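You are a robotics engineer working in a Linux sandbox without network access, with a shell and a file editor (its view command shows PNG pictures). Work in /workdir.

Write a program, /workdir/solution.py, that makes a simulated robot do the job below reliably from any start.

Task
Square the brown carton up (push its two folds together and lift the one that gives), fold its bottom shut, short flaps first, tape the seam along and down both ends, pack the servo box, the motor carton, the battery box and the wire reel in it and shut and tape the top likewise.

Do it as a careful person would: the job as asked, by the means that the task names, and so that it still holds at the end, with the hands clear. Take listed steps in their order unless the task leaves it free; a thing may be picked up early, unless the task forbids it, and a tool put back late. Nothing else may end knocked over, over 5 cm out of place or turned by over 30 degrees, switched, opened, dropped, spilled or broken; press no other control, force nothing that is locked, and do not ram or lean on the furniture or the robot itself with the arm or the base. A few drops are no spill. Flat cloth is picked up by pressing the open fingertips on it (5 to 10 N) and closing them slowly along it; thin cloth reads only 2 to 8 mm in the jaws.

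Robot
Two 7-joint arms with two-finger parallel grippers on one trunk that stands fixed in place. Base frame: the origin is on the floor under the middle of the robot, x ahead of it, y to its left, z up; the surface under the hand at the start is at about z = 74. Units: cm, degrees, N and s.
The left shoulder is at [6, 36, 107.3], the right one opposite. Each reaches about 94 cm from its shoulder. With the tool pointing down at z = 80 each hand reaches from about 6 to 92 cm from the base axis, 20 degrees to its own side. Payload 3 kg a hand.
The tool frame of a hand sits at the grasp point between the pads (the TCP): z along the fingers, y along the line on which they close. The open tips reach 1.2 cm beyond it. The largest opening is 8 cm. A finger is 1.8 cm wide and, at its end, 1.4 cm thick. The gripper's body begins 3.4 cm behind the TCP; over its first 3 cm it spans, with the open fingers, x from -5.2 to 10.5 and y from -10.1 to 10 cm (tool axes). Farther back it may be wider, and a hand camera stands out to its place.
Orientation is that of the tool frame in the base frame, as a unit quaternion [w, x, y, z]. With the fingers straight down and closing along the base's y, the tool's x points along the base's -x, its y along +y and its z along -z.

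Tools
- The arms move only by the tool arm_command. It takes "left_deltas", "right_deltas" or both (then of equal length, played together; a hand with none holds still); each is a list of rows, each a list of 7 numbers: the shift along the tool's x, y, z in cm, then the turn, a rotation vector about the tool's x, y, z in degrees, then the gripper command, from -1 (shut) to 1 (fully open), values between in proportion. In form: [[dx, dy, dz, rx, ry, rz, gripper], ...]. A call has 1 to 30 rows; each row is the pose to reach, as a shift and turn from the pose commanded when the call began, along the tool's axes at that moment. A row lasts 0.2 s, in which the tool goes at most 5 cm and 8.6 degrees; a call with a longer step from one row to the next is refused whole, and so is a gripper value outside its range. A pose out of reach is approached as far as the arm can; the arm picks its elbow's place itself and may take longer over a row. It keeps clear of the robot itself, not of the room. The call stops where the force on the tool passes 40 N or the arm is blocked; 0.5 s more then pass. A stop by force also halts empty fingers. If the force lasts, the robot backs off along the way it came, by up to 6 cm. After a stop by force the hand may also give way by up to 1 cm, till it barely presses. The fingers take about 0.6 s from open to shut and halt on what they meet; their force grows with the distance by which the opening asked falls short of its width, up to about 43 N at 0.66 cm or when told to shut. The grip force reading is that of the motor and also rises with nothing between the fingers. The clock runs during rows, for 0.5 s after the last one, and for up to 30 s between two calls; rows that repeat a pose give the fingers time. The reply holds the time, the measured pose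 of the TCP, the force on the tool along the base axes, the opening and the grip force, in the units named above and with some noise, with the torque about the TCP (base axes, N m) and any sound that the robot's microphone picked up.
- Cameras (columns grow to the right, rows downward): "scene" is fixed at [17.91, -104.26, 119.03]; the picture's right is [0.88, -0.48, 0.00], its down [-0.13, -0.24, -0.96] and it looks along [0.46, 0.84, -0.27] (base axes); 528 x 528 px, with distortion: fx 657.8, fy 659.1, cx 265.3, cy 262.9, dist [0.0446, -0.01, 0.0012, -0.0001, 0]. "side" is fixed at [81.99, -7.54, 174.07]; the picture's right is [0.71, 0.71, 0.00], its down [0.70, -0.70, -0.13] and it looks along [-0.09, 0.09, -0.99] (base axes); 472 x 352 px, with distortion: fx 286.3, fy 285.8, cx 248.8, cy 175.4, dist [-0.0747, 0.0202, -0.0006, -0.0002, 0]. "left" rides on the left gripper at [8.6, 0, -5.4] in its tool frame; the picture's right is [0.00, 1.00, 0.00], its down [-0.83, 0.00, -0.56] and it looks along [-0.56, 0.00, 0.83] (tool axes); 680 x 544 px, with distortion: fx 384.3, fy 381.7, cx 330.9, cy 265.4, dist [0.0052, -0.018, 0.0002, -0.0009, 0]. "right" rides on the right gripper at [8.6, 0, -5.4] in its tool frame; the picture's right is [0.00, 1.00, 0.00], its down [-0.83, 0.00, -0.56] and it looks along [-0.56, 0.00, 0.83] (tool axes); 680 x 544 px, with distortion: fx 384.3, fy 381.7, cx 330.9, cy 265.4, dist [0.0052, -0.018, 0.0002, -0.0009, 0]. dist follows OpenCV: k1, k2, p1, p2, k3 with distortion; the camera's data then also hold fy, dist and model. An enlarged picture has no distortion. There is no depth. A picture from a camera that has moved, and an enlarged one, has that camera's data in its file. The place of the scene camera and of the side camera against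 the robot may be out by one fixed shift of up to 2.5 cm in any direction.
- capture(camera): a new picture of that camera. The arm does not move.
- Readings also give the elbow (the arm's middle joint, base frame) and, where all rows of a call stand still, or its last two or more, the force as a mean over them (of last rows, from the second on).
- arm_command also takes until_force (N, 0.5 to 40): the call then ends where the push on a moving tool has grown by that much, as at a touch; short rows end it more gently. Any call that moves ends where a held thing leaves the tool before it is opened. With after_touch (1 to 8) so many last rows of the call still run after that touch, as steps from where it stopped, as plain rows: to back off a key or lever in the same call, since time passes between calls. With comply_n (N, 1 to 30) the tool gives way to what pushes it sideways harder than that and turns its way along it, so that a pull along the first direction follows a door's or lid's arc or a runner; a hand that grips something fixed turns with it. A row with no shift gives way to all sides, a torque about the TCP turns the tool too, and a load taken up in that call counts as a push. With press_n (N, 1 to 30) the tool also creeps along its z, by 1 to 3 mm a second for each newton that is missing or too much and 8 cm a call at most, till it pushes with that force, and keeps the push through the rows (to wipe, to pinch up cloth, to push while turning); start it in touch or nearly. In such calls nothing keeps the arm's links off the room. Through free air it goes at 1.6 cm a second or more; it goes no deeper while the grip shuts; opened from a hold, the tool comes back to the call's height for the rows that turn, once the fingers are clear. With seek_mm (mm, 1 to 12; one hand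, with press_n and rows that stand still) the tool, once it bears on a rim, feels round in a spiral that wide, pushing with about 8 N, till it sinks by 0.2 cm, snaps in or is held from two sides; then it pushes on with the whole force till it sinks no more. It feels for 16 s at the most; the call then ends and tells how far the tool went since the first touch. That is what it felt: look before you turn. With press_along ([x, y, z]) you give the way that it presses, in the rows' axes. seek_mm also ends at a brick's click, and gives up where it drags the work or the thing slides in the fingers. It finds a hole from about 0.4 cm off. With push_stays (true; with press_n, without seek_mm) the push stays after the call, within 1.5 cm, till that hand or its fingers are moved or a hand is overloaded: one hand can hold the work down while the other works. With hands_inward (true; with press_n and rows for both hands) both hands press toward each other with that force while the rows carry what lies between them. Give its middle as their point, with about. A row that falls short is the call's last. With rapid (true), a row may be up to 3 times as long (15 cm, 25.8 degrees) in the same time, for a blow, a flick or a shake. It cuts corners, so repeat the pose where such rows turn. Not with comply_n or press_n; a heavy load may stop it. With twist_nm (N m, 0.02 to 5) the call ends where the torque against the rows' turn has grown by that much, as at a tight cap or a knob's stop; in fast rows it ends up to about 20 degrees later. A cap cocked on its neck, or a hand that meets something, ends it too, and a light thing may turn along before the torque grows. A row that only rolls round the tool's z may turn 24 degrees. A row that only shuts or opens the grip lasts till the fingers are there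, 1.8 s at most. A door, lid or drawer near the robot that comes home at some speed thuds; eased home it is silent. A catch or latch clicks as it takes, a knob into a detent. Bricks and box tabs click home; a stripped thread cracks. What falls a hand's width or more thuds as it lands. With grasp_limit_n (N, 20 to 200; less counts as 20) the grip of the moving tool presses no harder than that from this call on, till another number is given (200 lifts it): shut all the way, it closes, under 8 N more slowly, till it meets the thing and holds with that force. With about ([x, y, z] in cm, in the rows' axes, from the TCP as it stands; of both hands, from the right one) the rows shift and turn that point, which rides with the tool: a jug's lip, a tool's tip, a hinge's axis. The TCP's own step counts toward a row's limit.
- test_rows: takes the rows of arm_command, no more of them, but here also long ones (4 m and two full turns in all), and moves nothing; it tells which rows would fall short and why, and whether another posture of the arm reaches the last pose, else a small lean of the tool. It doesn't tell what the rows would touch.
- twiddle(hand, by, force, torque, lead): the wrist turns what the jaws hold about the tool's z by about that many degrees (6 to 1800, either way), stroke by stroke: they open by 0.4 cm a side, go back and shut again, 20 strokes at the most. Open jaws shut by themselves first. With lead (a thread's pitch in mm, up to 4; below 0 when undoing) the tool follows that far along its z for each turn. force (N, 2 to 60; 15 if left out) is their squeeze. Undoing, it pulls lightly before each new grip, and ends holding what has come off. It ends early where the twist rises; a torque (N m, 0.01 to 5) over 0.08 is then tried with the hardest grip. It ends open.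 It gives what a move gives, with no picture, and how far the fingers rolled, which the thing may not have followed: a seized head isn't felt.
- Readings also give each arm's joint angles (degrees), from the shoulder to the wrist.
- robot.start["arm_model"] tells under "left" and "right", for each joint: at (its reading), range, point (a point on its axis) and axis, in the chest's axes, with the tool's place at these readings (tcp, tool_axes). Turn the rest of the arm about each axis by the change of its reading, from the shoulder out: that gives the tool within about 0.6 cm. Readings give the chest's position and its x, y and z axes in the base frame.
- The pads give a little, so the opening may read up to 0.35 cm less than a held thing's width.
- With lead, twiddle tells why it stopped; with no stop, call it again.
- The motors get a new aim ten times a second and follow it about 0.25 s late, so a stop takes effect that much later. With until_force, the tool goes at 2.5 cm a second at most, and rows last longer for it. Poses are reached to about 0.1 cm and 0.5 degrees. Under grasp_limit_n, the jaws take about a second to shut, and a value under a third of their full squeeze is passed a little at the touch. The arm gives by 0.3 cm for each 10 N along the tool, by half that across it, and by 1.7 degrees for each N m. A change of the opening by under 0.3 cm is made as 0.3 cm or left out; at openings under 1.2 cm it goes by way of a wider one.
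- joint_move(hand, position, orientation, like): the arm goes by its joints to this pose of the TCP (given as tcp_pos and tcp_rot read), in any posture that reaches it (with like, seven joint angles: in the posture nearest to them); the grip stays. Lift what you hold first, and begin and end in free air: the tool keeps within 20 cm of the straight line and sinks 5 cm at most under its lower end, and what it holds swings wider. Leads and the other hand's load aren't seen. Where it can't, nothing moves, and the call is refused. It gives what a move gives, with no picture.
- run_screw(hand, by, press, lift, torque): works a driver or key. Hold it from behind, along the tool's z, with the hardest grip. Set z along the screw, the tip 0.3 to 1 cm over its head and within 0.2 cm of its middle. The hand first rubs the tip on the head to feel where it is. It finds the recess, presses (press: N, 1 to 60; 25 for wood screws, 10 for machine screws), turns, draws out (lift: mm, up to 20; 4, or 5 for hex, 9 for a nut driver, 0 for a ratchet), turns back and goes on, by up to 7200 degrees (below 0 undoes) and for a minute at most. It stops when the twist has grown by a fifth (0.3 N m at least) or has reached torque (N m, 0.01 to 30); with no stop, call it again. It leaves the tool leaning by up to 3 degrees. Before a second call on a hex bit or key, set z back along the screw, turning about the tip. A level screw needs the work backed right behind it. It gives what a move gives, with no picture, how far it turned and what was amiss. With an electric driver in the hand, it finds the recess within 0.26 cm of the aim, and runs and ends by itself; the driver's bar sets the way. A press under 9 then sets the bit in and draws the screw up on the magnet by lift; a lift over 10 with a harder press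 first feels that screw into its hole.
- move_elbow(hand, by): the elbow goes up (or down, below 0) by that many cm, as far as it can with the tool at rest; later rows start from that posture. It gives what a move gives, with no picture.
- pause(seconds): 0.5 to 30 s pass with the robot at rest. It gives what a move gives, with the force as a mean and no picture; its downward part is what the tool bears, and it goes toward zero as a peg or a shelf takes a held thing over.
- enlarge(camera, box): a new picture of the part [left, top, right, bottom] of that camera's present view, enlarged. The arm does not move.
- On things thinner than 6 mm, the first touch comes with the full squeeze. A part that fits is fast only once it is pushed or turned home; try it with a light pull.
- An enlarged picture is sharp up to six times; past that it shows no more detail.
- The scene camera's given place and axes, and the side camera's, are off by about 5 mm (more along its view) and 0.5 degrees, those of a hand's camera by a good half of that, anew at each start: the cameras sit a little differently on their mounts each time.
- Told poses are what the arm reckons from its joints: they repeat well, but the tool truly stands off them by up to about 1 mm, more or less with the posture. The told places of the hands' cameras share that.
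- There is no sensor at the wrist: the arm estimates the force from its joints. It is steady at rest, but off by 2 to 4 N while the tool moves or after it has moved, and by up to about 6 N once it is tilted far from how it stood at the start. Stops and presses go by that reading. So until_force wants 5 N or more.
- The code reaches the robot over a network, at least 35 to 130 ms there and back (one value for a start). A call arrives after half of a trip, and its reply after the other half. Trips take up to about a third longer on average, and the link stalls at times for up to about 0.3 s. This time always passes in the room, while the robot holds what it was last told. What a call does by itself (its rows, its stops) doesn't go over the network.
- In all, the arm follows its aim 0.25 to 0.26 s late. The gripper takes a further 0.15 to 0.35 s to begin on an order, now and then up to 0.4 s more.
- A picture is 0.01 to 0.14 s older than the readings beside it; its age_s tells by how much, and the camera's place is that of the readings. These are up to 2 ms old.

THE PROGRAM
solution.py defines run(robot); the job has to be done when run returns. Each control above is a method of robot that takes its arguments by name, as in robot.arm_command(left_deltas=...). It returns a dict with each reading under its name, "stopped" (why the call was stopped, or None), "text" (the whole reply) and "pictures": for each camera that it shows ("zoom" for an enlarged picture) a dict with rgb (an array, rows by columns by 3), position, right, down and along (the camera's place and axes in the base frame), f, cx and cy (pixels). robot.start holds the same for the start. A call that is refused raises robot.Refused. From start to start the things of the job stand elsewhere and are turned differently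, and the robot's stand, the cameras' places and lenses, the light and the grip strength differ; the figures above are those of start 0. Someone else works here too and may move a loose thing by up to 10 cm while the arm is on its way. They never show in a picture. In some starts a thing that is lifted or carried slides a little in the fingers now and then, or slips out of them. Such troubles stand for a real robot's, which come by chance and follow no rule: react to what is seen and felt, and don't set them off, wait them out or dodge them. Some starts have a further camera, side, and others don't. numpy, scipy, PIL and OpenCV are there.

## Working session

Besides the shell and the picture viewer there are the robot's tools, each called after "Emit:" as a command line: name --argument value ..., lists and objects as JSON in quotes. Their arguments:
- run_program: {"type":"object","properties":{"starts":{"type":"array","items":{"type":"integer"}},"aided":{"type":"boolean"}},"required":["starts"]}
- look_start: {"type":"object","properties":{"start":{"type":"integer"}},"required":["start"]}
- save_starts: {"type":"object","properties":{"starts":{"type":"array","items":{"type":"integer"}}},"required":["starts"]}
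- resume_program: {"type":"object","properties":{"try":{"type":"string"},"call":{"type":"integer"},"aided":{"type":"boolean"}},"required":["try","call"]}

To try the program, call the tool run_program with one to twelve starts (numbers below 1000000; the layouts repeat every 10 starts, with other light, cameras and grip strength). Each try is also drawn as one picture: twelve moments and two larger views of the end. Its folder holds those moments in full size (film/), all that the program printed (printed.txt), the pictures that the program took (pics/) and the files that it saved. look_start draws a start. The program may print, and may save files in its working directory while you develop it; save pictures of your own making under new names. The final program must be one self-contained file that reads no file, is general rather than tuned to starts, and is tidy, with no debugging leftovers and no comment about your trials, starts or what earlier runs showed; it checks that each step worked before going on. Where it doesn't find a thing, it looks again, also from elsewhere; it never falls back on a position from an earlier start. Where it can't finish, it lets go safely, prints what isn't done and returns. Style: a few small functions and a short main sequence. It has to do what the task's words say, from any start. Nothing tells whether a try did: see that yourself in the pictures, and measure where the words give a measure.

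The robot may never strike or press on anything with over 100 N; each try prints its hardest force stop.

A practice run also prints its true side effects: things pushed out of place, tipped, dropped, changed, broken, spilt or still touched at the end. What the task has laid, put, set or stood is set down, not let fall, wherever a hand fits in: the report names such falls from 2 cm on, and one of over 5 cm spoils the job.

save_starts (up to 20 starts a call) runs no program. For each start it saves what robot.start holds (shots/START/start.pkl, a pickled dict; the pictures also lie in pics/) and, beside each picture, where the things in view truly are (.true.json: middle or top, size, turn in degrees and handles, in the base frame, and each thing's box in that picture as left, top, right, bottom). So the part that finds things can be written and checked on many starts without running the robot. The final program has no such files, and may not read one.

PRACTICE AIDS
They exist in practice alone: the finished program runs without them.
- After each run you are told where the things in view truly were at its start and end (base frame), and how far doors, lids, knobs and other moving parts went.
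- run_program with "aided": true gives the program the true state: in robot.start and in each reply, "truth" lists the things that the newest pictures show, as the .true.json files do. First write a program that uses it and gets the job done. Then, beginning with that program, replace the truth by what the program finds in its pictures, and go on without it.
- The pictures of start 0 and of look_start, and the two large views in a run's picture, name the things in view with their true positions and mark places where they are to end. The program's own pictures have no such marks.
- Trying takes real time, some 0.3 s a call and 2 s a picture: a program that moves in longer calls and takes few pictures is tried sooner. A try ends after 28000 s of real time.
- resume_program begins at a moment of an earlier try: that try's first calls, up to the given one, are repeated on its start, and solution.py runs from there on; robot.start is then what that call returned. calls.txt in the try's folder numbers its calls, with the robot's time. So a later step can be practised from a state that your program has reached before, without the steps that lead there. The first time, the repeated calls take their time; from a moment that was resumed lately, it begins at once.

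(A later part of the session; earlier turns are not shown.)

```bash
cd /workdir && cat dev/wrap.py && cat dev/mk2.sh dev/mk3.sh && cat dev/kin.py && cat dev/f2.py
```

```text
# ================================================================ DEV WRAPPER
import os, sys, pickle, inspect, time
np.set_printoptions(precision=2, suppress=True, linewidth=200)
_call = Arms.call
_N = [0]
def _where():
    skip = ('call', '_logged', '_where', 'play', 'follow', 'both', 'move', 'grip', '<genexpr>', '<listcomp>', 'settle', 'run_gun', 'view', 'creep', 'tuck', 'grip_handle', 'release_handle')
    f = sys._getframe(1)
    while f.f_code.co_name in skip: f = f.f_back
    return f'{f.f_code.co_name}:{f.f_lineno}'
def _logged(self, control, **kw):
    _N[0] += 1
    r = _call(self, control, **kw)
    if control in ('capture', 'enlarge'): return r
    hs = [h for h in HANDS if h + '_deltas' in kw or kw.get('hand') == h] or HANDS
    extra = [l for l in ('stopped', 'heard') if r.get(l)]
    words = [w for w in ('out of reach', 'leant', 'left the', 'slid', 'slipp', 'fell short') if w in r['text']]
    print(f"  #{_N[0]} t{r['time_s']:.0f} {_where()} {control if control != 'arm_command' else ''}",
          *[f"{h[0]}{np.round(r[h + '_tcp_pos'], 1)} F{np.round(r[h + '_force']).astype(int)} g{r[h + '_finger_gap']}" + (f" G{r[h + '_gripper_force']:.0f}" if r[h + '_gripper_force'] > 5 else '') for h in hs], *([f"ELBOW {r['left_elbow'][1]}"] if r['left_elbow'][1] > 39.5 else []),
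          *[f'{k}={r[k]}' for k in extra], *(['TEXT:', [l for l in r['text'].split('\n') if any(w in l for w in words)]] if words else []))
    return r
Arms.call = _logged
def _truth(arms):
    if 'truth' not in arms.robot.start: return {}
    r = arms.call('capture', camera='scene')
    return {t['name']: t for t in r.get('truth', [])}
_fit = fit
_K = [0]
def fit(views, colour, shape, guesses, steps):
    t = time.process_time()
    numbers, overlap = _fit(views, colour, shape, guesses, steps)
    _K[0] += 1
    print(f'  fit{_K[0]} {colour} {numbers} overlap {overlap:.3f} ({time.process_time() - t:.1f}s)')
    tiles = []
    for v in views:
        im = v.rgb.copy()
        for m, c in ((np.uint8(v.mask(colour)), (0, 255, 255)), (v.outline(shape(*numbers)), (255, 0, 255))):
            cv2.drawContours(im, cv2.findContours(m, cv2.RETR_LIST, cv2.CHAIN_APPROX_NONE)[0], -1, c, 1)
        tiles.append(im)
    cv2.imwrite(f'fit{_K[0]:03d}.jpg', np.hstack(tiles)[..., ::-1])
    return numbers, overlap
_vinit = View.__init__
def _vi(self, picture, offset):
    _vinit(self, picture, offset)
    lens = np.array([[picture["f"], 0, picture["cx"]], [0, picture.get("fy", picture["f"]), picture["cy"]], [0, 0, 1]])
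    self.rgb = cv2.undistort(picture["rgb"], lens, np.array(picture.get("dist", np.zeros(5))))
View.__init__ = _vi
_fs, _fl, _ft = find_standing, find_lying, find_thing
def _walls(T):
    ks = ['brown carton' + k for k in ('', ' back wall', ' left wall', ' right wall')]
    if not all(k in T for k in ks): return None
    w = np.array([T[k]['centre'] for k in ks]); d = w[2] - w[3]; e = w[0] - w[1]
    return w.mean(0), d, e
def find_standing(arms, *a, **k):
    c = _fs(arms, *a, **k); w = _walls(_truth(arms))
    if w:
        yaw = (np.degrees(np.arctan2(w[1][1], w[1][0])) - 90 - yaw_of(c.frame) + 90) % 180 - 90
        print('   ERR standing', c.frame[:3, :3].T @ (c.frame[:3, 3] - w[0]), f'yaw {-yaw:.1f} true corner {np.degrees(np.arccos(w[1] @ w[2] / norm(w[1]) / norm(w[2]))):.1f}')
    return c
def find_lying(arms, *a, **k):
    c = _fl(arms, *a, **k); T = _truth(arms); w = _walls(T)
    if w: print('   ERR lying', (c.frame[:3, 3] - w[0])[:2], f"yaw {yaw_of(c.frame) - T['brown carton']['yaw'] - 90:.1f} true corner {np.degrees(np.arccos(abs(w[1] @ w[2]) / norm(w[1]) / norm(w[2]))):.1f} z {w[0][2]:.2f}")
    return c
def find_thing(arms, hand, name, *a, **k):
    f, way = _ft(arms, hand, name, *a, **k); T = _truth(arms); t = T.get(name) or T.get('red ' + name)
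    print('   FOUND', name, way, f[:2, 3], f'{yaw_of(f):.0f}')
    if t: print('   ERR', name, f[:3, :3].T @ (f[:3, 3] - t['centre']), f"yaw {(yaw_of(f) - t['yaw'] + 90) % 180 - 90:.1f} tilt {t.get('tilt')}")
    return f, way
_cr, _ca, _tc, _co = creep, calibrate, tape_contrast, carry_out
def creep(arms, frame, start, towards):
    p = _cr(arms, frame, start, towards); print('   CREEP', np.array(start), '->', p); return p
def calibrate(arms, hand, *a):
    _ca(arms, hand, *a); print('   OFFSET', hand, arms.camera_offset[hand])
def tape_contrast(*a):
    c = _tc(*a); print('   CONTRAST', *c); return c
def carry_out(arms, name, *a):
    print('==', name); return _co(arms, name, *a)

def _held(arms, hand):
    T = _truth(arms)
    for n in ['red tape gun'] + [p.name for p in PARTS]:
        if n in T and norm(np.array(T[n]['centre']) - arms.tcp(hand)[:3, 3]) < 8:
            print('   HELD', n, carried(inv(arms.tcp(hand)), T[n]['centre']), 'yaw', T[n].get('yaw'), 'tilt', T[n].get('tilt'))
_lt, _sd = lay_tape, set_down
def lay_tape(arms, *a):
    _held(arms, 'right'); _lt(arms, *a); _held(arms, 'right')
def set_down(arms, *a):
    _held(arms, 'left'); _sd(arms, *a)
_seen = {}
_tr = _truth
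def _truth(arms):
    T = _tr(arms)
    for n in ['red tape gun', 'spares tray', 'teal t-shirt'] + [p.name for p in PARTS]:
        if n in T:
            c = np.array(T[n]['centre'])
            if n in _seen and norm(c - _seen[n]) > .7: print('   MOVED', n, _seen[n], '->', c, T[n].get('yaw'), T[n].get('tilt'))
            _seen[n] = c
    return T
# keep the reply short: details go to a file
_run0 = run
def run(robot):
    out = sys.stdout
    class Tee:
        f = open('detail.txt', 'w')
        def write(s, t): s.f.write(t); s.f.flush()
        def flush(s): pass
    sys.stdout = Tee()
    try: _run0(robot)
    finally:
        sys.stdout = out
        L = [l for l in open("detail.txt") if not l.startswith(("  ", "==", "CONTRAST", "TOP", "OFFSET"))]
        print(''.join(L)[-700:])
#!/bin/bash
# dev/mk2.sh [try call]
cd /workdir
R=None; [ -n "$1" ] && R="('$1', $2)"
{ cat dev/main.py dev/wrap.py $EXTRA; echo "RESUME = $R"; cat dev/harness.py; } > solution.py
python3 -m py_compile solution.py
#!/bin/bash
# dev/mk3.sh MAIN EXTRA try call [sed-expr...]
cd /workdir
R="('$3', $4)"; M=$1; X=$2; shift 4
A=(-e ''); for e in "$@"; do A+=(-e "$e"); done
{ sed "${A[@]}" $M; cat dev/wrap.py $X; echo "RESUME = $R"; cat dev/harness.py; } > solution.py
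python3 -m py_compile solution.py
import numpy as np, pickle
from scipy.spatial.transform import Rotation as Rot
M = pickle.load(open('/workdir/shots/0/start.pkl', 'rb'))['arm_model']
CH = np.array([0, 0, 107.3])
def fk(h, q):
    m = M[h]; R = np.eye(3); p = np.zeros(3); pts = []; ax = []
    for a, c, d in zip(np.array(m['axis']), np.array(m['point']), np.radians(np.array(q)-m['at'])):
        a = a/np.linalg.norm(a); pts.append(R@c+p+CH); ax.append(R@a)
        K = np.array([[0, -a[2], a[1]], [a[2], 0, -a[0]], [-a[1], a[0], 0]])
        r = np.eye(3)+np.sin(d)*K+(1-np.cos(d))*K@K
        p = R@(c-r@c)+p; R = R@r
    T = np.eye(4); T[:3, :3] = R@Rot.from_matrix(np.array(m['tool_axes']).T).as_matrix(); T[:3, 3] = R@m['tcp']+p+CH
    return T, np.array(pts), np.array(ax)
def jac(T, pts, ax): return np.vstack([np.cross(ax, T[:3, 3]-pts).T/100, ax.T])
def err(T, G): return np.r_[(G[:3, 3]-T[:3, 3])/100, Rot.from_matrix(G[:3, :3]@T[:3, :3].T).as_rotvec()]
LIM = np.array(M['right']['range'], float)
def ik(h, G, q, n=60, null=None):
    q = np.array(q, float)
    for i in range(n):
        T, pts, ax = fk(h, q); J = jac(T, pts, ax); e = err(T, G)
        if np.abs(e).max() < 1e-4 and (null is None or i > n-10): break
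        s = np.abs(e).max(); e = e*min(1, .08/max(s, 1e-9))
        dq = J.T@np.linalg.solve(J@J.T+1e-4*np.eye(6), e)
        if null is not None and i < n-10:
            N = np.linalg.svd(J)[2][-1]; dq = dq+N*np.clip(N@np.radians(null(q)), -.05, .05)
        q = np.clip(q+np.degrees(dq), LIM[:, 0], LIM[:, 1])
    T, pts, ax = fk(h, q); e = err(T, G)
    return q, np.linalg.norm(e[:3])*100+np.degrees(np.linalg.norm(e[3:]))/5, pts
def family(h, G, tries=60, seed=0):
    rs = np.random.RandomState(seed); out = []
    for _ in range(tries):
        q0 = np.array([0, 30, 0, 90, 0, 70, -45])+rs.randn(7)*[40, 25, 50, 20, 60, 30, 90]
        q, e, pts = ik(h, G, np.clip(q0, LIM[:, 0], LIM[:, 1]), 120)
        if e < .2: out.append((q, pts))
    return out
def margin(q): return min((q-LIM[:, 0]).min(), (LIM[:, 1]-q).min())
"""kinematic dry run of dev/main.py with clearance checks: f2.py LAYOUT [verbose]"""
import sys, json, glob, pickle, inspect
sys.path.insert(0,'/workdir/dev')
import numpy as np, kin
from kin import fk, jac, err, LIM
src=open('/workdir/dev/main.py').read()
for a in sys.argv[3:]:
    o,n=a.split('=>'); assert o in src,o; src=src.replace(o,n)
src=''.join(l for l in src.splitlines(True) if not l.strip().startswith(('print("TOP','print("OFFSET')))
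exec(compile(src,'main','exec'))
np.set_printoptions(precision=1,suppress=True,linewidth=200)
S=int(sys.argv[1]); V=int(sys.argv[2]) if len(sys.argv)>2 else 0
GUNS=[(76.7,-40.8,-14),(70.7,-36.1,4),(74.7,-38,7),(73.1,-32,2),(73.5,-27.1,3),(72.1,-34,0),(84.1,-39.3,-17),(71.8,-39.1,0),(77.7,-36.6,-11),(69.1,-43.7,-6)]
T={}
for f in glob.glob(f'/workdir/shots/{S}/pics/*.true.json')+glob.glob(f'/workdir/shots/{S+10}/pics/*.true.json'):
    d=json.load(open(f)); T.update({t['name']:t for t in (d if isinstance(d,list) else d['things'])})
FR={p.name:pose(T[p.name]['centre'],rot(Z,T[p.name]['yaw'])) for p in PARTS}
G=pose((*GUNS[S][:2],76.9),rot(Z,GUNS[S][2]))
tc=np.mean([F[:3,3] for F in FR.values()],0)
TRAY=pose((tc[0],tc[1],74.6),rot(Z,T['wire reel']['yaw']))
def sbox(F,size):
    I=inv(F)
    def f(P):
        q=np.abs(carried(I,P))-np.array(size)/2; return norm(np.maximum(q,0),axis=1)+np.minimum(q.max(1),0)
    return f
def scyl(F,r,h):
    I=inv(F)
    def f(P):
        p=carried(I,P); q=np.column_stack([norm(p[:,:2],axis=1)-r,np.abs(p[:,2])-h/2]); return norm(np.maximum(q,0),axis=1)+np.minimum(q.max(1),0)
    return f
OBS={'table':sbox(pose((85,0,72.5)),(68,150,3)),'wall':lambda P:(50 if S in (6,9) else 55)-P[:,1],'tray':sbox(TRAY,(20,24,1.2)),
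     'handle':sbox(G@pose((-8.8,-1.85,0)),(13,2.1,3.1)),'roll':scyl(G@pose((3.7,.85,.25)),5.35,5.3),
     'board':sbox(pose((99,-10,86),rot(Y,27)),(.5,50,27)),**{p.name:sbox(FR[p.name],p.size) for p in PARTS}}
def grid(x,y,z,n=(3,3,3)): return np.array([(a,b,c) for a in np.linspace(*x,n[0]) for b in np.linspace(*y,n[1]) for c in np.linspace(*z,n[2])])
BODY=np.vstack([grid((-2,2),(-10.1,10.1),(-3.6,-3.6),(2,11,1)),grid((-2.6,2.6),(-10.1,10.1),(-10,-10),(2,11,1)),grid((-5.2,-2.9),(-3,3),(-8.3,-4.7),(2,3,2)),grid((7.5,11),(-1.4,1.4),(-8.5,-5),(2,2,2))])
def cloud(h,q,gap):
    Tt,pts,ax=fk(h,q)
    fing=np.vstack([grid((-.9,.9),(s*gap/2,s*(gap/2+1.6)),(-1,1.1),(2,2,2)) for s in (1,-1)])
    P=[carried(Tt,BODY),carried(Tt,[(0,0,z) for z in np.linspace(-14,-26,5)]),np.linspace(pts[3],pts[5],8),np.linspace(pts[5],pts[6],3)]
    R=np.concatenate([np.zeros(len(P[0])),np.full(5,4.6),np.full(8,6.),np.full(3,5.5)])
    return np.vstack(P),R,carried(Tt,fing),pts
def follow_ik(h,q,Gl):
    q=np.array(q,float)
    for i in range(30):
        Tt,pts,ax=fk(h,q); J=jac(Tt,pts,ax); e=err(Tt,Gl)
        if np.abs(e).max()<2e-4 and i: break
        e=e*min(1,.05/max(np.abs(e).max(),1e-9))
        q=np.clip(q+np.degrees(J.T@np.linalg.solve(J@J.T+1e-4*np.eye(6),e)),LIM[:,0],LIM[:,1])
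    return q
def where():
    f=[x for x in inspect.stack() if x.filename=='main' and x.function not in ('call','play','follow','both','move','grip','<genexpr>','settle','run_gun','tuck')][0]
    return f'{f.function}:{f.lineno}'
class Fake:
    class Refused(Exception): pass
    def __init__(s):
        s.start=pickle.load(open(f'/workdir/shots/{S}/start.pkl','rb'))
        s.q={h:np.array(s.start[h+'_joint angles'],float) for h in HANDS}; s.gap={h:8. for h in HANDS}; s.t=0
        s.cmd={h:fk(h,s.q[h])[0] for h in HANDS}; s.start=s.read()
    def read(s):
        r=dict(stopped=None,text='',time_s=s.t,pictures={})
        for h in HANDS:
            Tt=s.cmd[h]; q=Rotation.from_matrix(Tt[:3,:3]).as_quat()
            r.update({h+'_tcp_pos':Tt[:3,3],h+'_tcp_rot':q[[3,0,1,2]],h+'_force':np.zeros(3),h+'_finger_gap':s.gap[h],h+'_joint angles':list(s.q[h])})
        return r
    def arm_command(s,**kw):
        hs=[h for h in HANDS if h+'_deltas' in kw]; base=dict(s.cmd); bad={}
        def flag(k,v,lim,info=''):
            if v<lim and v<bad.get(k,(99,))[0]: bad[k]=(round(float(v),1),info)
        w=where()
        for i in range(len(kw[hs[0]+'_deltas'])):
            for h in hs:
                r=kw[h+'_deltas'][i]; s.cmd[h]=base[h]@pose(r[:3],rot(r[3:6],1)); s.q[h]=follow_ik(h,s.q[h],s.cmd[h]); s.gap[h]=(r[6]+1)*4
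            C={h:cloud(h,s.q[h],s.gap[h]) for h in HANDS}
            for h in hs:
                P,R,F,pts=C[h]; d=apart(fk(h,s.q[h])[0],s.cmd[h])
                flag(h[0]+' ELBOW',-pts[3][1],-38); flag(h[0]+' LIMIT',kin.margin(s.q[h]),4,s.q[h].round()); flag(h[0]+' MISS',-(d[0]+d[1]/5),-.3); flag(h[0]+' J6',s.q[h][5],8)
                for n,f in OBS.items():
                    flag(f'{h[0]} {n}',(f(P)-R).min(),1.2 if n not in('wall','board') else 3,int(np.argmin(f(P)-R)))
                    if n!='table' and not w.startswith(('tape','pack','take','pick','put')): flag(f'{h[0]} finger {n}',f(F).min(),1)
            a,b=C['left'],C['right']
            flag('arms',(norm(a[0][:,None]-b[0][None],axis=2)-a[1][:,None]-b[1][None]).min(),3)
        if bad or V>1: print('   ',w,*[f'{k} {v[0]} {v[1]};' for k,v in bad.items()],*([f'{h[0]}{s.cmd[h][:3,3]} q{s.q[h].round()}' for h in hs] if V else []))
        s.t+=.2*(i+1)+.5
        return s.read()
    def joint_move(s,hand,position,orientation,like=None):
        Gl=pose(position,Rotation.from_quat(np.array(orientation)[[1,2,3,0]]).as_matrix())
        q0=s.q[hand]; s.q[hand],e,_=kin.ik(hand,Gl,like,200); s.cmd[hand]=Gl; s.t+=2
        if V>1 or e>.3: print('    settle',hand,q0.round(),s.q[hand].round(),round(e,1))
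        return s.read()
    def pause(s,seconds): s.t+=seconds; return s.read()
t=T['brown carton']; FLAT=pose((*t['centre'][:2],74),rot(Z,t['yaw']+90))@pose(-7.5*Y)
ly=[0]
def find_lying(arms,place):
    rest(arms,place); ly[0]+=1
    return Carton(FLAT if ly[0]==1 else pose(place-3*X),2 if ly[0]<4 else 88,0,0,[])
STATE={'shorts':0,'longs':0}
class FV:
    def blob(s,*a): return [0]*1000 if STATE.get('in') else []
def find_standing(arms,place,height):
    rest(arms,place); return Carton(pose(place+height*Z,rot(Z,WORK_YAW)),90,STATE['shorts'],[STATE['longs']]*2,[FV()])
def find_thing(arms,hand,name,colour,solids,spots,distance):
    F=(G if hand=='right' else FR[name]).copy(); F[2,3]=74; way=solids[0][0]
    if hand=='right' and FALLEN: F,way=FALLEN.pop(0)
    arms.move(hand,viewpoint(hand,np.array([*spots[0],76.5]),45,17),gap=8); arms.move(hand,viewpoint(hand,F[:3,3]+2.5*Z,distance,17)); return F,way
FALLEN=[]
def shift_of(arms,hands,colour,*a):
    if where().startswith('take_part'): [OBS.pop(p.name,0) for p in PARTS if p.colour==colour]
    return np.zeros(2)
def creep(arms,frame,start,towards):
    p=start+np.multiply(towards,1.8 if towards[0] else .9); arms.move('right',with_roller(frame,*p)); return p
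def expect(a,b): pass
def tape_contrast(arms,frame): arms.both([frame @ pose((0, 16 * side, TOP + 13), down(-90 * side)) for side in SIDES], gap=8); return np.zeros(1)
arms=Arms(Fake()); place,gun=survey(arms); print('LAYOUT',S,'place',place)
import os
if os.environ.get('FALL'):
    del OBS['handle'],OBS['roll']
    fr=pose(place+TOP*Z,rot(Z,WORK_YAW))
    for x,y in ((0,0),):
      for yaw in range(-180,180,45):
        for face in (1,-1):
            print('FALL',x,y,yaw,face); rest(arms,place); FALLEN[:]=[(pose((88,-30,74),rot(Z,yaw)),0),(pose((84,-30,74),rot(Z,yaw)),-1),(placed((66.5,place[1]-39,74),rot(Z,yaw),HUB*(1,face,0)),face)]
            take_gun(arms,fr,gun)
    sys.exit()
for step,args,state in [(bring,(),{}),(bring,(),{}),(square_up,(),{}),(stand_up,(),{}),(fold_shut,(ON_FLAPS,),{}),(tape,(ON_FLAPS,gun),{}),(turn_over,(),{}),(spread_longs,(),{}),(spread_shorts,(),{}),
    *[(pack,(p,),{}) for p in PARTS],(fold_shut,(TOP,),{'longs':-70,'shorts':-28}),(tape,(TOP,gun),{})]:
    STATE.update(state); step(arms,place,*args)
print('time',round(arms.robot.t))
```

```bash
cd /workdir && ls runs/054_start60 | head -50 && grep -n "" runs/054_start60/detail.txt | sed -n 1,140p | cut -c1-260
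```

```text
calls.txt
detail.txt
film
film.png
fit001.jpg
fit002.jpg
fit003.jpg
fit004.jpg
fit005.jpg
fit006.jpg
fit007.jpg
fit008.jpg
fit009.jpg
fit010.jpg
fit011.jpg
fit012.jpg
fit013.jpg
fit014.jpg
fit015.jpg
fit016.jpg
fit017.jpg
fit018.jpg
fit019.jpg
fit020.jpg
fit021.jpg
fit022.jpg
fit023.jpg
fit024.jpg
fit025.jpg
fit026.jpg
fit027.jpg
fit028.jpg
fit029.jpg
fit030.jpg
fit031.jpg
fit032.jpg
fit033.jpg
fit034.jpg
fit035.jpg
fit036.jpg
fit037.jpg
fit038.jpg
fit039.jpg
fit040.jpg
fit041.jpg
fit042.jpg
fit043.jpg
fit044.jpg
fit045.jpg
fit046.jpg
1:== find the tape gun and the parts
2:  #1 t3 find_thing:388  r[ 72.9 -34.6 113.7] F[-2  0  0] g8.0
3:  fit1 gun [ 76.7  -40.71 -13.92] overlap 0.931 (0.1s)
4:  fit2 gun [  71.31  -42.34 -162.06] overlap 0.323 (0.1s)
5:  fit3 gun [  75.63  -44.75 -140.92] overlap 0.420 (0.1s)
6:  fit4 gun [ 76.2  -41.93 -11.3 ] overlap 0.471 (0.1s)
7:  #3 t5 find_thing:388  r[ 77.9 -36.4 100.8] F[1 0 1] g8.0
8:  fit5 gun [ 76.63 -40.6  -13.74] overlap 0.923 (0.1s)
9:  fit6 gun [  70.12  -42.14 -163.59] overlap 0.357 (0.1s)
10:  fit7 gun [ 74.28 -39.33 169.18] overlap 0.463 (0.1s)
11:  fit8 gun [ 76.25 -41.82 -11.44] overlap 0.514 (0.1s)
12:   FOUND tape gun 1 [ 76.63 -40.6 ] -14
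13:   ERR tape gun [-0.12  0.18 -2.9 ] yaw 0.3 tilt 0
14:  #6 t6 calibrate:415  r[ 78.8 -36.8 100.7] F[-1  1  0] g8.0
15:  fit9 gun [-0.04 -0.06] overlap 0.939 (0.0s)
16:  #8 t10 calibrate:415  r[ 72.2 -40.6 100.8] F[ 2 -1  0] g8.0
17:  fit10 gun [-0.19 -0.22] overlap 0.926 (0.0s)
18:   OFFSET right [ 0.13 -0.04  0.  ]
19:  #10 t13 find_thing:388  l[ 74.9  28.7 113.8] F[-2  0  1] g8.0
20:  fit11 blue [78.74 14.88  5.4 ] overlap 0.737 (0.1s)
21:  fit12 blue [78.68 15.05  5.82] overlap 0.781 (0.1s)
22:  fit13 blue [ 78.7   15.35 -23.71] overlap 0.645 (0.1s)
23:  #12 t16 find_thing:388  l[78.6 10.4 90.9] F[-1  0  1] g8.0
24:  fit14 blue [  78.85   14.94 -174.91] overlap 0.896 (0.1s)
25:  fit15 blue [  78.81   14.74 -176.83] overlap 0.761 (0.1s)
26:  fit16 blue [  78.2    15.16 -173.09] overlap 0.728 (0.1s)
27:   FOUND servo box (6.2, 4.4, 3.4) [78.85 14.94] -175
28:   ERR servo box [-0.27 -0.21 -2.1 ] yaw 0.1 tilt 0
29:  #15 t19 find_thing:388  l[ 74.9  28.7 113.7] F[ 0 -1  2] g8.0
30:  fit17 green [ 69.87  15.25 -93.52] overlap 0.851 (0.1s)
31:  fit18 green [ 69.89  15.49 -86.93] overlap 0.727 (0.1s)
32:  fit19 green [ 70.07  16.37 -85.36] overlap 0.745 (0.1s)
33:  #17 t21 find_thing:388  l[71.2 10.4 90.8] F[-1 -1  2] g8.0
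34:  fit20 green [ 70.15  14.99 -93.21] overlap 0.846 (0.1s)
35:  fit21 green [ 69.84  14.92 -94.77] overlap 0.653 (0.1s)
36:  fit22 green [ 70.05  16.15 -93.27] overlap 0.764 (0.1s)
37:   FOUND motor carton (7.2, 4.0, 3.0) [70.15 14.99] -93
38:   ERR motor carton [-0.21  0.34 -1.9 ] yaw -0.2 tilt 0
39:  #20 t24 find_thing:388  l[ 74.9  28.6 113.7] F[-1 -2  1] g8.0
40:  fit23 orange [  78.48   25.58 -188.06] overlap 0.719 (0.1s)
41:  fit24 orange [  78.35   25.69 -183.49] overlap 0.759 (0.1s)
42:  fit25 orange [ 78.49  26.1  -25.79] overlap 0.566 (0.1s)
43:  #22 t26 find_thing:388  l[79.8 20.6 90.8] F[ 0 -1  0] g8.0
44:  fit26 orange [78.64 25.68 -3.75] overlap 0.874 (0.1s)
45:  fit27 orange [78.62 25.73 -3.64] overlap 0.857 (0.1s)
46:  fit28 orange [77.81 25.95 -1.36] overlap 0.706 (0.1s)
47:   FOUND battery box (6.4, 3.6, 3.2) [78.64 25.68] -4
48:   ERR battery box [ 0.23  0.3  -2.  ] yaw 0.2 tilt 0
49:  #25 t29 find_thing:388  l[ 74.9  28.6 113.7] F[-1 -1  0] g8.0
50:  fit29 red [  69.43   25.59 -172.79] overlap 0.807 (0.1s)
51:  fit30 red [ 69.5   25.65 -22.79] overlap 0.696 (0.1s)
52:  fit31 red [ 69.5   25.65 -22.79] overlap 0.696 (0.1s)
53:  #27 t31 find_thing:388  l[70.8 20.6 90.8] F[0 0 1] g8.0
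54:  fit32 red [  69.65   25.54 -177.31] overlap 0.967 (0.1s)
55:  fit33 red [ 69.68  25.57 -54.86] overlap 0.687 (0.1s)
56:  fit34 red [ 69.68  25.57 -54.86] overlap 0.687 (0.1s)
57:   FOUND wire reel (5.0, 5.0, 3.2) [69.65 25.54] -177
58:   ERR wire reel [-0.26 -0.12 -2.  ] yaw 1.7 tilt 0
59:  #30 t33 survey:453 joint_move l[70.7 20.7 90.7] F[ 1 -1  1] g8.0
60:  #31 t34 calibrate:415  l[79.1 11.2 91.3] F[0 0 1] g8.0
61:  fit35 blue [-0.01 -0.07] overlap 0.926 (0.1s)
62:  #33 t39 calibrate:415  l[73.7 14.9 90.8] F[0 0 0] g8.0
63:  fit36 blue [ 0.11 -0.56] overlap 0.962 (0.0s)
64:   OFFSET left [-0.2  -0.21  0.  ]
65:== bring the carton within reach
66:  #35 t43 rest:320  l[ 59.8   3.  121.3] F[0 0 1] g8.0 r[ 59.8 -32.1 121.3] F[-1 -1 -1] g8.0
67:  #36 t44 rest:322 joint_move l[ 59.8   3.1 121.3] F[0 0 1] g8.0
68:  #37 t45 rest:322 joint_move r[ 59.8 -32.2 121.3] F[-2  0  0] g8.0
69:  fit37 card [ 75.43 -12.43  -1.14   1.01] overlap 0.978 (0.3s)
70:  #41 t49 bring:468  l[74.8  2.9 77.7] F[ 1 -1  1] g2.96 r[ 74.3 -20.4  78. ] F[0 0 0] g3.04
71:  #42 t56 bring:469  l[60.7  0.6 76.2] F[3 2 7] g2.92 r[ 60.7 -22.6  76.5] F[ 2 -1  8] g3.04
72:  #43 t57 bring:470  l[60.5  0.6 87.7] F[ 0 -1  0] g2.96 r[ 60.5 -22.6  88. ] F[ 0 -1  0] g3.04
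73:  #44 t60 rest:320  l[ 59.8   3.  121.2] F[0 0 2] g8.0 r[ 59.8 -32.2 121.3] F[-1 -1  0] g8.0
74:  #45 t61 rest:322 joint_move l[ 59.8   3.  121.2] F[1 0 1] g8.0
75:  #46 t62 rest:322 joint_move r[ 59.8 -32.2 121.3] F[-1 -1  0] g8.0
76:  fit38 card [ 61.61 -14.46   0.26   2.52] overlap 0.979 (0.3s)
77:== square the carton up
78:  fit39 card [ 61.62 -14.46   0.01   2.02] overlap 0.980 (0.3s)
79:  #53 t68 square_up:508  l[61.6  5.9 87.5] F[0 1 0] g4.0 r[ 61.6 -34.9  87.8] F[ 1 -2  1] g4.0
80:  #54 t69 square_up:509 joint_move l[61.6  6.  87.5] F[-1 -2  1] g4.0
81:  #55 t70 square_up:510  l[61.6  5.9 78.5] F[ 0 -1  1] g4.0 r[ 61.6 -34.9  78.9] F[ 0 -1  2] g4.0
82:  fit40 card [0.04 0.01] overlap 0.968 (0.1s)
83:  #58 t73 square_up:512  l[61.7  6.  75.5] F[0 0 1] g4.0 r[ 61.6 -34.9  75.8] F[ 0 -1  2] g4.0
84:  #59 t75 square_up:513  l[61.8  5.  75.5] F[ 0 15  2] g4.0 r[ 61.7 -34.   75.9] F[  0 -17   1] g4.0
85:  #60 t76 square_up:515  l[61.7  5.  75.5] F[ 0 14 -1] g4.0 r[ 61.7 -33.7  78.9] F[  1 -14   0] g4.0
86:  #61 t82 square_up:517  l[61.6 -5.8 87.3] F[0 2 1] g4.0 r[ 61.6 -31.8  89.6] F[-1 -4 -2] g4.0
87:  #62 t85 square_up:517  l[61.7 -7.2 88.8] F[0 3 1] g4.0 r[ 61.6 -25.9  90.6] F[ 0 -4  1] g4.0
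88:  #63 t101 square_up:518 pause l[61.6 -7.2 88.7] F[0 3 1] g4.0 r[ 61.6 -25.9  90.6] F[ 1 -4  1] g4.0
89:  #64 t106 square_up:520  l[61.7 -1.7 77. ] F[ 0 10  1] g4.0 r[ 61.8 -29.1  90.6] F[-1 -6 20] g4.0
90:  #65 t108 square_up:523  l[61.6  0.2 76.9] F[0 1 1] g4.0 r[ 61.7 -30.7  91.2] F[ 0 -1  0] g4.0
91:  #66 t110 square_up:524  l[ 61.6   3.3 102.9] F[0 0 1] g4.0 r[ 61.6 -33.7 105.2] F[ 0 -1  0] g4.0
92:  #67 t115 rest:320  l[ 59.8   3.1 121.3] F[ 0 -1  1] g8.0 r[ 59.8 -32.2 121.3] F[ 0 -1  1] g8.0
93:  #68 t116 rest:322 joint_move l[ 59.8   3.1 121.3] F[ 0 -1  1] g8.0
94:  #69 t117 rest:322 joint_move r[ 59.8 -32.2 121.3] F[ 0 -1  1] g8.0
95:  fit41 card [ 61.58 -15.88  -0.59  76.06] overlap 0.968 (0.3s)
96:   ERR lying [-0.12 -0.13] yaw -0.6 true corner 76.3 z 81.65
97:== stand it bottom up
98:  fit42 card [ 61.58 -15.88  -0.62  76.13] overlap 0.968 (0.3s)
99:   ERR lying [-0.12 -0.13] yaw -0.6 true corner 76.3 z 81.65
100:  #76 t120 carry_by_flap:532  l[ 55.9  30.  113.9] F[ 0 -1  1] g8.0
101:  #77 t124 carry_by_flap:533 joint_move r[ 45.1 -17.5 104.1] F[ 0 -2  0] g8.0
102:  #78 t126 carry_by_flap:534  r[ 45.1 -17.5  89.1] F[-4 -2  0] g4.0
103:  #79 t127 carry_by_flap:535  r[ 51.2 -17.6  89.1] F[-4 -1 -1] g4.0
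104:  #80 t128 carry_by_flap:536  r[ 51.2 -17.6  89.1] F[-4 -1 -1] g0.32 G39
105:  #81 t135 carry_by_flap:538  r[ 69.3 -20.4  99. ] F[ 0  1 -1] g0.32 G40
106:  #82 t139 carry_by_flap:538  r[ 60.3 -21.   99. ] F[ 1  0 -1] g0.32 G39
107:  #83 t140 carry_by_flap:539  r[ 60.3 -21.   97.1] F[0 0 0] g0.32 G40 stopped=stopped in row 1 (right hand): the force on the tool changed by as much as was asked; the commanded pose now lies on the row's line, as far along as the tool got
108:  #84 t142 carry_by_flap:540  r[ 60.3 -21.   97.1] F[0 0 0] g4.0
109:  #85 t143 carry_by_flap:541  r[ 60.2 -21.  106.1] F[0 0 0] g4.0
110:  #86 t146 rest:320  l[ 59.8   3.1 121.4] F[0 1 0] g8.0 r[ 59.7 -32.1 121.3] F[-1 -1 -1] g8.0
111:  #87 t147 rest:322 joint_move l[ 59.7   3.  121.2] F[0 1 0] g8.0
112:  #88 t148 rest:322 joint_move r[ 59.8 -32.2 121.3] F[-1 -1  0] g8.0
113:  fit43 card [ 63.75 -14.27  70.52  81.93  -1.25  -0.15   1.28] overlap 0.962 (0.6s)
114:   ERR standing [-0.16  0.1   0.  ] yaw 0.7 true corner 83.1
115:== fold the bottom shut
116:  fit44 card [ 63.77 -14.28  70.31  82.14  -1.42  -0.72   1.29] overlap 0.962 (0.6s)
117:   ERR standing [-0.16  0.08  0.  ] yaw 0.4 true corner 83.1
118:  #95 t152 fold_shorts:588  l[49.3 -9.1 96.9] F[-1 -1  2] g2.0 r[ 78.2 -19.5  96.9] F[0 0 0] g2.04
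119:  #96 t154 fold_shorts:589  l[51.1 -9.8 97.1] F[-5  2  1] g5.44 r[ 76.  -18.6  97.1] F[ 6 -2  0] g5.52 TEXT: ['left hand out of reach, approached as far as the arm can: row 6 (row 6: the arm would meet the other arm; short by 0.6 cm and 0.0 degrees)']
120:fold the bottom shut: a pose is out of reach
121:  #97 t155 withdraw:903  l[51.1 -9.8 97.1] F[-6  2  1] g7.36
122:  #98 t156 withdraw:904  l[51.1 -9.8 97.7] F[-5  2  0] g7.36 TEXT: ['left hand out of reach, approached as far as the arm can: row 1 (row 1: the arm would meet the other arm; short by 0.5 cm and 0.0 degrees)']
123:  #99 t158 withdraw:906 joint_move l[ 56.  30. 116.] F[ 0 -2  0] g7.44
124:  #100 t159 withdraw:903  r[ 75.8 -18.6  97. ] F[-1 -1 -1] g7.56
125:  #101 t161 withdraw:904  r[ 75.8 -18.6 110. ] F[-1  0 -1] g7.56
126:  #102 t163 withdraw:906 joint_move r[ 56.  -30.1 116. ] F[ 0 -1  0] g7.56
127:  #103 t165 rest:320  l[ 59.8   3.  121.2] F[1 1 0] g8.0 r[ 59.8 -32.1 121.3] F[-1  0  1] g7.96
128:  #104 t166 rest:322 joint_move l[ 59.8   3.  121.3] F[1 1 0] g8.0
129:  #105 t167 rest:322 joint_move r[ 59.8 -32.1 121.3] F[-1  1  0] g7.96
130:  fit45 card [ 64.8   -2.61 107.56  84.48  90.11 -35.23 -84.91] overlap 0.774 (0.6s)
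131:  #108 t170 rest:320  l[ 59.8  13.  121.2] F[ 1 -1  0] g8.0 r[ 59.7 -22.2 121.3] F[0 0 1] g7.96
132:  #109 t172 rest:322 joint_move l[ 59.8  13.1 121.3] F[ 1 -1  0] g8.0
133:  #110 t172 rest:322 joint_move r[ 59.7 -22.2 121.3] F[0 0 1] g7.96
134:  fit46 card [ 64.65  -2.24  18.14  90.48  14.96   6.01 -10.6 ] overlap 0.896 (0.6s)
135:   ERR standing [ 0.25 -0.2  -0.6 ] yaw 0.7 true corner 92.3
136:  #114 t177 fold_shorts:588  l[59.8 12.2 96.9] F[ 0 -1  2] g1.96 r[ 69.4 -16.7  96.9] F[-1  0  0] g2.04
137:  #115 t180 fold_shorts:589  l[61.3  8.6 91.5] F[ 0 -1  4] g8.0 r[ 68.4 -13.1  92.9] F[0 0 3] g8.0 stopped=stopped in row 16 (right hand): the force on the tool passed its limit at 42 N (the readings are from after the stop); the commanded pose is now the 
138:fold the bottom shut: stopped in row 16 (right hand): the force on the tool passed its limit at 42 N (the readings are from after the stop); the commanded pose is now the measured one
139:  #116 t181 withdraw:903  l[61.3  8.6 91.5] F[ 0 -1  3] g8.0
140:  #117 t184 withdraw:904  l[ 61.3   8.9 109.8] F[ 1 -1  1] g8.0
```

```bash
cd /workdir && sed -i "s|            flag('arms',(norm(a\[0\]\[:,None\]-b\[0\]\[None\],axis=2)-a\[1\]\[:,None\]-b\[1\]\[None\]).min(),3)|            D=norm(a[0][:,None]-b[0][None],axis=2)-a[1][:,None]-b[1][None]; flag('arms',D.min(),float(os.environ.get('AM',3)),tuple(PN[k] for k in np.unravel_index(D.argmin(),D.shape)))|" dev/f2.py && sed -i "s|^def follow_ik|import os\nPN=['body']*44+['box']*12+['cam']*8+[f'wrist{i}' for i in range(5)]+[f'fore{i}' for i in range(8)]+[f'j6_{i}' for i in range(3)]\ndef follow_ik|" dev/f2.py && for L in 0 1 2 3 4 5 6 7 8 9; do AM=7 python3 dev/f2.py $L | grep -E "LAYOUT|arms" | sed -E 's/[lr] (roll|handle|table|finger [a-z ]+|ELBOW|LIMIT|wall) [^;]*;//g'; done
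```

```text
LAYOUT 0 place [ 64.5 -14.8  74. ]
    bring:468 arms 3.0 ('body', 'body');
    bring:469 arms 3.0 ('body', 'body');
    bring:470 arms 3.0 ('body', 'body');
    rest:320 arms 3.9 ('body', 'body');
    fold_shorts:588 arms 5.6 ('wrist3', 'fore4');
    fold_shorts:589 arms 3.5 ('wrist3', 'fore5');
    fold_shorts:591 arms 3.7 ('body', 'body');
    rest:320 arms 3.0 ('body', 'body');
    fold_longs:628 arms 1.6 ('box', 'box');
    fold_longs:630 arms 2.5 ('box', 'box');
    spread_longs:654 arms 3.1 ('box', 'box');
    spread_longs:655 arms 3.1 ('box', 'box');
    spread_longs:656 arms 3.1 ('box', 'box');
    spread_shorts:602 arms 4.6 ('wrist3', 'fore4');
    spread_shorts:603 arms 4.4 ('wrist4', 'fore4');
    spread_shorts:604 arms 4.4 ('wrist4', 'fore4');
    spread_shorts:606 arms 5.8 ('wrist3', 'fore4');
    pack:886 arms 4.7 ('wrist4', 'box');
    pack:892 arms 4.7 ('wrist4', 'box');
    rest:320 arms 6.0 ('wrist4', 'box');
    pack:886 arms 6.0 ('wrist4', 'box');
    pack:892 arms 6.0 ('wrist4', 'box');
    fold_shorts:589 arms 3.4 ('wrist4', 'fore5');
    fold_shorts:591 arms 3.7 ('body', 'body');
    rest:320 arms 2.8 ('body', 'body');
    fold_longs:628 arms 2.9 ('box', 'box');
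    fold_longs:628 arms 1.6 ('box', 'box');
    fold_longs:630 arms 2.5 ('box', 'box');
LAYOUT 1 place [64.5 -6.  74. ]
    bring:468 arms 3.0 ('body', 'body');
    bring:469 arms 3.0 ('body', 'body');
    bring:470 arms 3.0 ('body', 'body');
    rest:320 arms 3.9 ('body', 'body');
    fold_shorts:589 arms 3.7 ('body', 'body');
    fold_shorts:591 arms 3.6 ('body', 'body');
    rest:320 arms 3.0 ('body', 'body');
    fold_longs:628 arms 1.6 ('box', 'box');
    fold_longs:630 arms 2.5 ('box', 'box');
    spread_longs:654 arms 3.1 ('box', 'box');
    spread_longs:655 arms 3.1 ('box', 'box');
    spread_longs:656 arms 3.1 ('box', 'box');
    spread_shorts:602 arms 5.6 ('body', 'body');
    pack:886 arms 4.2 ('wrist4', 'box');
    pack:887 arms 6.9 ('wrist4', 'box');
    pack:892 arms 4.2 ('wrist4', 'box');
    rest:320 arms 5.4 ('wrist4', 'box');
    pack:886 arms 5.4 ('wrist4', 'box');
    pack:887 arms 6.8 ('wrist4', 'box');
    pack:892 arms 5.4 ('wrist4', 'box');
    fold_shorts:589 arms 3.7 ('body', 'body');
    fold_shorts:591 arms 3.6 ('body', 'body');
    rest:320 arms 2.8 ('body', 'body');
    fold_longs:628 arms 2.9 ('box', 'box');
    fold_longs:628 arms 1.6 ('box', 'box');
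    fold_longs:630 arms 2.5 ('box', 'box');
LAYOUT 2 place [64.5 -6.  74. ]
    bring:468 arms 3.0 ('body', 'body');
    bring:469 arms 3.0 ('body', 'body');
    bring:470 arms 3.0 ('body', 'body');
    rest:320 arms 3.9 ('body', 'body');
    fold_shorts:589 arms 3.7 ('body', 'body');
    fold_shorts:591 arms 3.6 ('body', 'body');
    rest:320 arms 3.0 ('body', 'body');
    fold_longs:628 arms 1.6 ('box', 'box');
    fold_longs:630 arms 2.5 ('box', 'box');
    spread_longs:654 arms 3.1 ('box', 'box');
    spread_longs:655 arms 3.1 ('box', 'box');
    spread_longs:656 arms 3.1 ('box', 'box');
    spread_shorts:602 arms 5.6 ('body', 'body');
    pack:886 arms 4.2 ('wrist4', 'box');
    pack:887 arms 6.9 ('wrist4', 'box');
    pack:892 arms 4.2 ('wrist4', 'box');
    rest:320 arms 5.4 ('wrist4', 'box');
    pack:886 arms 5.4 ('wrist4', 'box');
    pack:887 arms 6.8 ('wrist4', 'box');
    pack:892 arms 5.4 ('wrist4', 'box');
    fold_shorts:589 arms 3.7 ('body', 'body');
    fold_shorts:591 arms 3.6 ('body', 'body');
    rest:320 arms 2.8 ('body', 'body');
    fold_longs:628 arms 2.9 ('box', 'box');
    fold_longs:628 arms 1.6 ('box', 'box');
    fold_longs:630 arms 2.5 ('box', 'box');
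LAYOUT 3 place [64.5 -2.5 74. ]
    bring:468 arms 3.0 ('body', 'body');
    bring:469 arms 3.0 ('body', 'body');
    bring:470 arms 3.0 ('body', 'body');
    rest:320 arms 3.9 ('body', 'body');
    fold_shorts:589 arms 3.7 ('body', 'body');
    fold_shorts:591 arms 3.6 ('body', 'body');
    rest:320 arms 3.0 ('body', 'body');
    fold_longs:628 arms 1.6 ('box', 'box');
    fold_longs:630 arms 2.5 ('box', 'box');
    spread_longs:654 arms 3.1 ('box', 'box');
    spread_longs:655 arms 3.1 ('box', 'box');
    spread_longs:656 arms 3.1 ('box', 'box');
    spread_shorts:602 arms 5.5 ('body', 'body');
    pack:886 arms 4.2 ('wrist4', 'box');
    pack:887 arms 6.9 ('wrist4', 'box');
    pack:892 arms 4.2 ('wrist4', 'box');
    rest:320 arms 5.4 ('wrist4', 'box');
    pack:886 arms 5.4 ('wrist4', 'box');
    pack:887 arms 6.8 ('wrist4', 'box');
    pack:892 arms 5.4 ('wrist4', 'box');
    fold_shorts:589 arms 3.7 ('body', 'body');
    fold_shorts:591 arms 3.6 ('body', 'body');
    rest:320 arms 2.8 ('body', 'body');
    fold_longs:628 arms 2.9 ('box', 'box');
    fold_longs:628 arms 1.6 ('box', 'box');
    fold_longs:630 arms 2.5 ('box', 'box');
LAYOUT 4 place [64.5 -1.4 74. ]
    bring:468 arms 3.0 ('body', 'body');
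    bring:469 arms 3.0 ('body', 'body');
    bring:470 arms 3.0 ('body', 'body');
    rest:320 arms 3.9 ('body', 'body');
    fold_shorts:589 arms 3.7 ('body', 'body');
    fold_shorts:591 arms 3.6 ('body', 'body');
    rest:320 arms 3.0 ('body', 'body');
    fold_longs:628 arms 1.6 ('box', 'box');
    fold_longs:630 arms 2.5 ('box', 'box');
    spread_longs:654 arms 3.1 ('box', 'box');
    spread_longs:655 arms 3.1 ('box', 'box');
    spread_longs:656 arms 3.1 ('box', 'box');
    spread_shorts:602 arms 5.5 ('body', 'body');
    pack:886 arms 4.2 ('wrist4', 'box');
    pack:887 arms 6.9 ('wrist4', 'box');
    pack:892 arms 4.2 ('wrist4', 'box');
    rest:320 arms 5.4 ('wrist4', 'box');
    pack:886 arms 5.4 ('wrist4', 'box');
    pack:887 arms 6.8 ('wrist4', 'box');
    pack:892 arms 5.4 ('wrist4', 'box');
    fold_shorts:589 arms 3.7 ('body', 'body');
    fold_shorts:591 arms 3.6 ('body', 'body');
    rest:320 arms 2.7 ('body', 'body');
    fold_longs:628 arms 2.9 ('box', 'box');
    fold_longs:628 arms 1.6 ('box', 'box');
    fold_longs:630 arms 2.5 ('box', 'box');
LAYOUT 5 place [64.5 -4.  74. ]
    bring:468 arms 3.0 ('body', 'body');
    bring:469 arms 3.0 ('body', 'body');
    bring:470 arms 3.0 ('body', 'body');
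    rest:320 arms 3.9 ('body', 'body');
    fold_shorts:589 arms 3.7 ('body', 'body');
    fold_shorts:591 arms 3.6 ('body', 'body');
    rest:320 arms 3.0 ('body', 'body');
    fold_longs:628 arms 1.6 ('box', 'box');
    fold_longs:630 arms 2.5 ('box', 'box');
    spread_longs:654 arms 3.1 ('box', 'box');
    spread_longs:655 arms 3.1 ('box', 'box');
    spread_longs:656 arms 3.1 ('box', 'box');
    spread_shorts:602 arms 5.5 ('body', 'body');
    pack:886 arms 4.2 ('wrist4', 'box');
    pack:887 arms 6.9 ('wrist4', 'box');
    pack:892 arms 4.2 ('wrist4', 'box');
    rest:320 arms 5.4 ('wrist4', 'box');
    pack:886  arms 5.4 ('wrist4', 'box');
    pack:887 arms 6.8 ('wrist4', 'box');
    pack:892 arms 5.4 ('wrist4', 'box');
    fold_shorts:589 arms 3.7 ('body', 'body');
    fold_shorts:591 arms 3.6 ('body', 'body');
    rest:320 arms 2.8 ('body', 'body');
    fold_longs:628 arms 2.9 ('box', 'box');
    fold_longs:628 arms 1.6 ('box', 'box');
    fold_longs:630 arms 2.5 ('box', 'box');
LAYOUT 6 place [64.5 -6.  74. ]
    bring:468 arms 3.0 ('body', 'body');
    bring:469 arms 3.0 ('body', 'body');
    bring:470 arms 3.0 ('body', 'body');
    rest:320 arms 3.9 ('body', 'body');
    fold_shorts:589 arms 3.7 ('body', 'body');
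    fold_shorts:591 arms 3.6 ('body', 'body');
    rest:320 arms 3.0 ('body', 'body');
    fold_longs:628 arms 1.6 ('box', 'box');
    fold_longs:630 arms 2.5 ('box', 'box');
    spread_longs:654 arms 3.1 ('box', 'box');
    spread_longs:655 arms 3.1 ('box', 'box');
    spread_longs:656 arms 3.1 ('box', 'box');
    spread_shorts:602 arms 5.6 ('body', 'body');
    pack:886 arms 4.2 ('wrist4', 'box');
    pack:887 arms 6.9 ('wrist4', 'box');
    pack:892 arms 4.2 ('wrist4', 'box');
    rest:320 arms 5.4 ('wrist4', 'box');
    pack:886 arms 5.4 ('wrist4', 'box');
    pack:887 arms 6.8 ('wrist4', 'box');
    pack:892 arms 5.4 ('wrist4', 'box');
    fold_shorts:589 arms 3.7 ('body', 'body');
    fold_shorts:591 arms 3.6 ('body', 'body');
    rest:320 arms 2.8 ('body', 'body');
    fold_longs:628 arms 2.9 ('box', 'box');
    fold_longs:628 arms 1.6 ('box', 'box');
    fold_longs:630 arms 2.5 ('box', 'box');
LAYOUT 7 place [64.5 -6.  74. ]
    bring:468 arms 3.0 ('body', 'body');
    bring:469 arms 3.0 ('body', 'body');
    bring:470 arms 3.0 ('body', 'body');
    rest:320 arms 3.9 ('body', 'body');
    fold_shorts:589 arms 3.7 ('body', 'body');
    fold_shorts:591 arms 3.6 ('body', 'body');
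    rest:320 arms 3.0 ('body', 'body');
    fold_longs:628 arms 1.6 ('box', 'box');
    fold_longs:630 arms 2.5 ('box', 'box');
    spread_longs:654 arms 3.1 ('box', 'box');
    spread_longs:655 arms 3.1 ('box', 'box');
    spread_longs:656 arms 3.1 ('box', 'box');
    spread_shorts:602 arms 5.6 ('body', 'body');
    pack:886 arms 4.2 ('wrist4', 'box');
    pack:887 arms 6.9 ('wrist4', 'box');
    pack:892 arms 4.2 ('wrist4', 'box');
    rest:320 arms 5.4 ('wrist4', 'box');
    pack:886 arms 5.4 ('wrist4', 'box');
    pack:887 arms 6.8 ('wrist4', 'box');
    pack:892 arms 5.4 ('wrist4', 'box');
    fold_shorts:589 arms 3.7 ('body', 'body');
    fold_shorts:591 arms 3.6 ('body', 'body');
    rest:320 arms 2.8 ('body', 'body');
    fold_longs:628 arms 2.9 ('box', 'box');
    fold_longs:628 arms 1.6 ('box', 'box');
    fold_longs:630 arms 2.5 ('box', 'box');
LAYOUT 8 place [64.5 -9.6 74. ]
    bring:468 arms 3.0 ('body', 'body');
    bring:469 arms 3.0 ('body', 'body');
    bring:470 arms 3.0 ('body', 'body');
    rest:320 arms 3.9 ('body', 'body');
    fold_shorts:589 arms 3.7 ('body', 'body');
    fold_shorts:591 arms 3.6 ('body', 'body');
    rest:320 arms 3.0 ('body', 'body');
    fold_longs:628 arms 1.6 ('box', 'box');
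    fold_longs:630 arms 2.5 ('box', 'box');
    spread_longs:654 arms 3.1 ('box', 'box');
    spread_longs:655 arms 3.1 ('box', 'box');
    spread_longs:656 arms 3.1 ('box', 'box');
    spread_shorts:602 arms 5.6 ('body', 'body');
    spread_shorts:603 arms 6.3 ('wrist3', 'fore5');
    spread_shorts:604 arms 6.3 ('wrist4', 'fore4');
    pack:886 arms 4.2 ('wrist4', 'box');
    pack:887 arms 6.9 ('wrist4', 'box');
    pack:892 arms 4.2 ('wrist4', 'box');
    rest:320 arms 5.4 ('wrist4', 'box');
    pack:886 arms 5.4 ('wrist4', 'box');
    pack:887 arms 6.8 ('wrist4', 'box');
    pack:892 arms 5.4 ('wrist4', 'box');
    fold_shorts:589 arms 3.7 ('body', 'body');
    fold_shorts:591 arms 3.7 ('body', 'body');
    rest:320 arms 2.8 ('body', 'body');
    fold_longs:628 arms 2.9 ('box', 'box');
    fold_longs:628 arms 1.6 ('box', 'box');
    fold_longs:630 arms 2.5 ('box', 'box');
LAYOUT 9 place [64.5 -6.  74. ]
    bring:468 arms 3.0 ('body', 'body');
    bring:469 arms 3.0 ('body', 'body');
    bring:469 arms 3.0 ('body', 'body');
    bring:470 arms 3.0 ('body', 'body');
    rest:320 arms 3.9 ('body', 'body');
    fold_shorts:589 arms 3.7 ('body', 'body');
    fold_shorts:591 arms 3.6 ('body', 'body');
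    rest:320 arms 3.0 ('body', 'body');
    fold_longs:628 arms 1.6 ('box', 'box');
    fold_longs:630 arms 2.5 ('box', 'box');
    spread_longs:654 arms 3.1 ('box', 'box');
    spread_longs:655 arms 3.1 ('box', 'box');
    spread_longs:656 arms 3.1 ('box', 'box');
    spread_shorts:602 arms 5.6 ('body', 'body');
    pack:886 arms 4.2 ('wrist4', 'box');
    pack:887 arms 6.9 ('wrist4', 'box');
    pack:892 arms 4.2 ('wrist4', 'box');
    rest:320 arms 5.4 ('wrist4', 'box');
    pack:886 arms 5.4 ('wrist4', 'box');
    pack:887 arms 6.8 ('wrist4', 'box');
    pack:892 arms 5.4 ('wrist4', 'box');
    fold_shorts:589 arms 3.7 ('body', 'body');
    fold_shorts:591 arms 3.6 ('body', 'body');
    rest:320 arms 2.8 ('body', 'body');
    fold_longs:628 arms 2.9 ('box', 'box');
    fold_longs:628 arms 1.6 ('box', 'box');
    fold_longs:630 arms 2.5 ('box', 'box');
```

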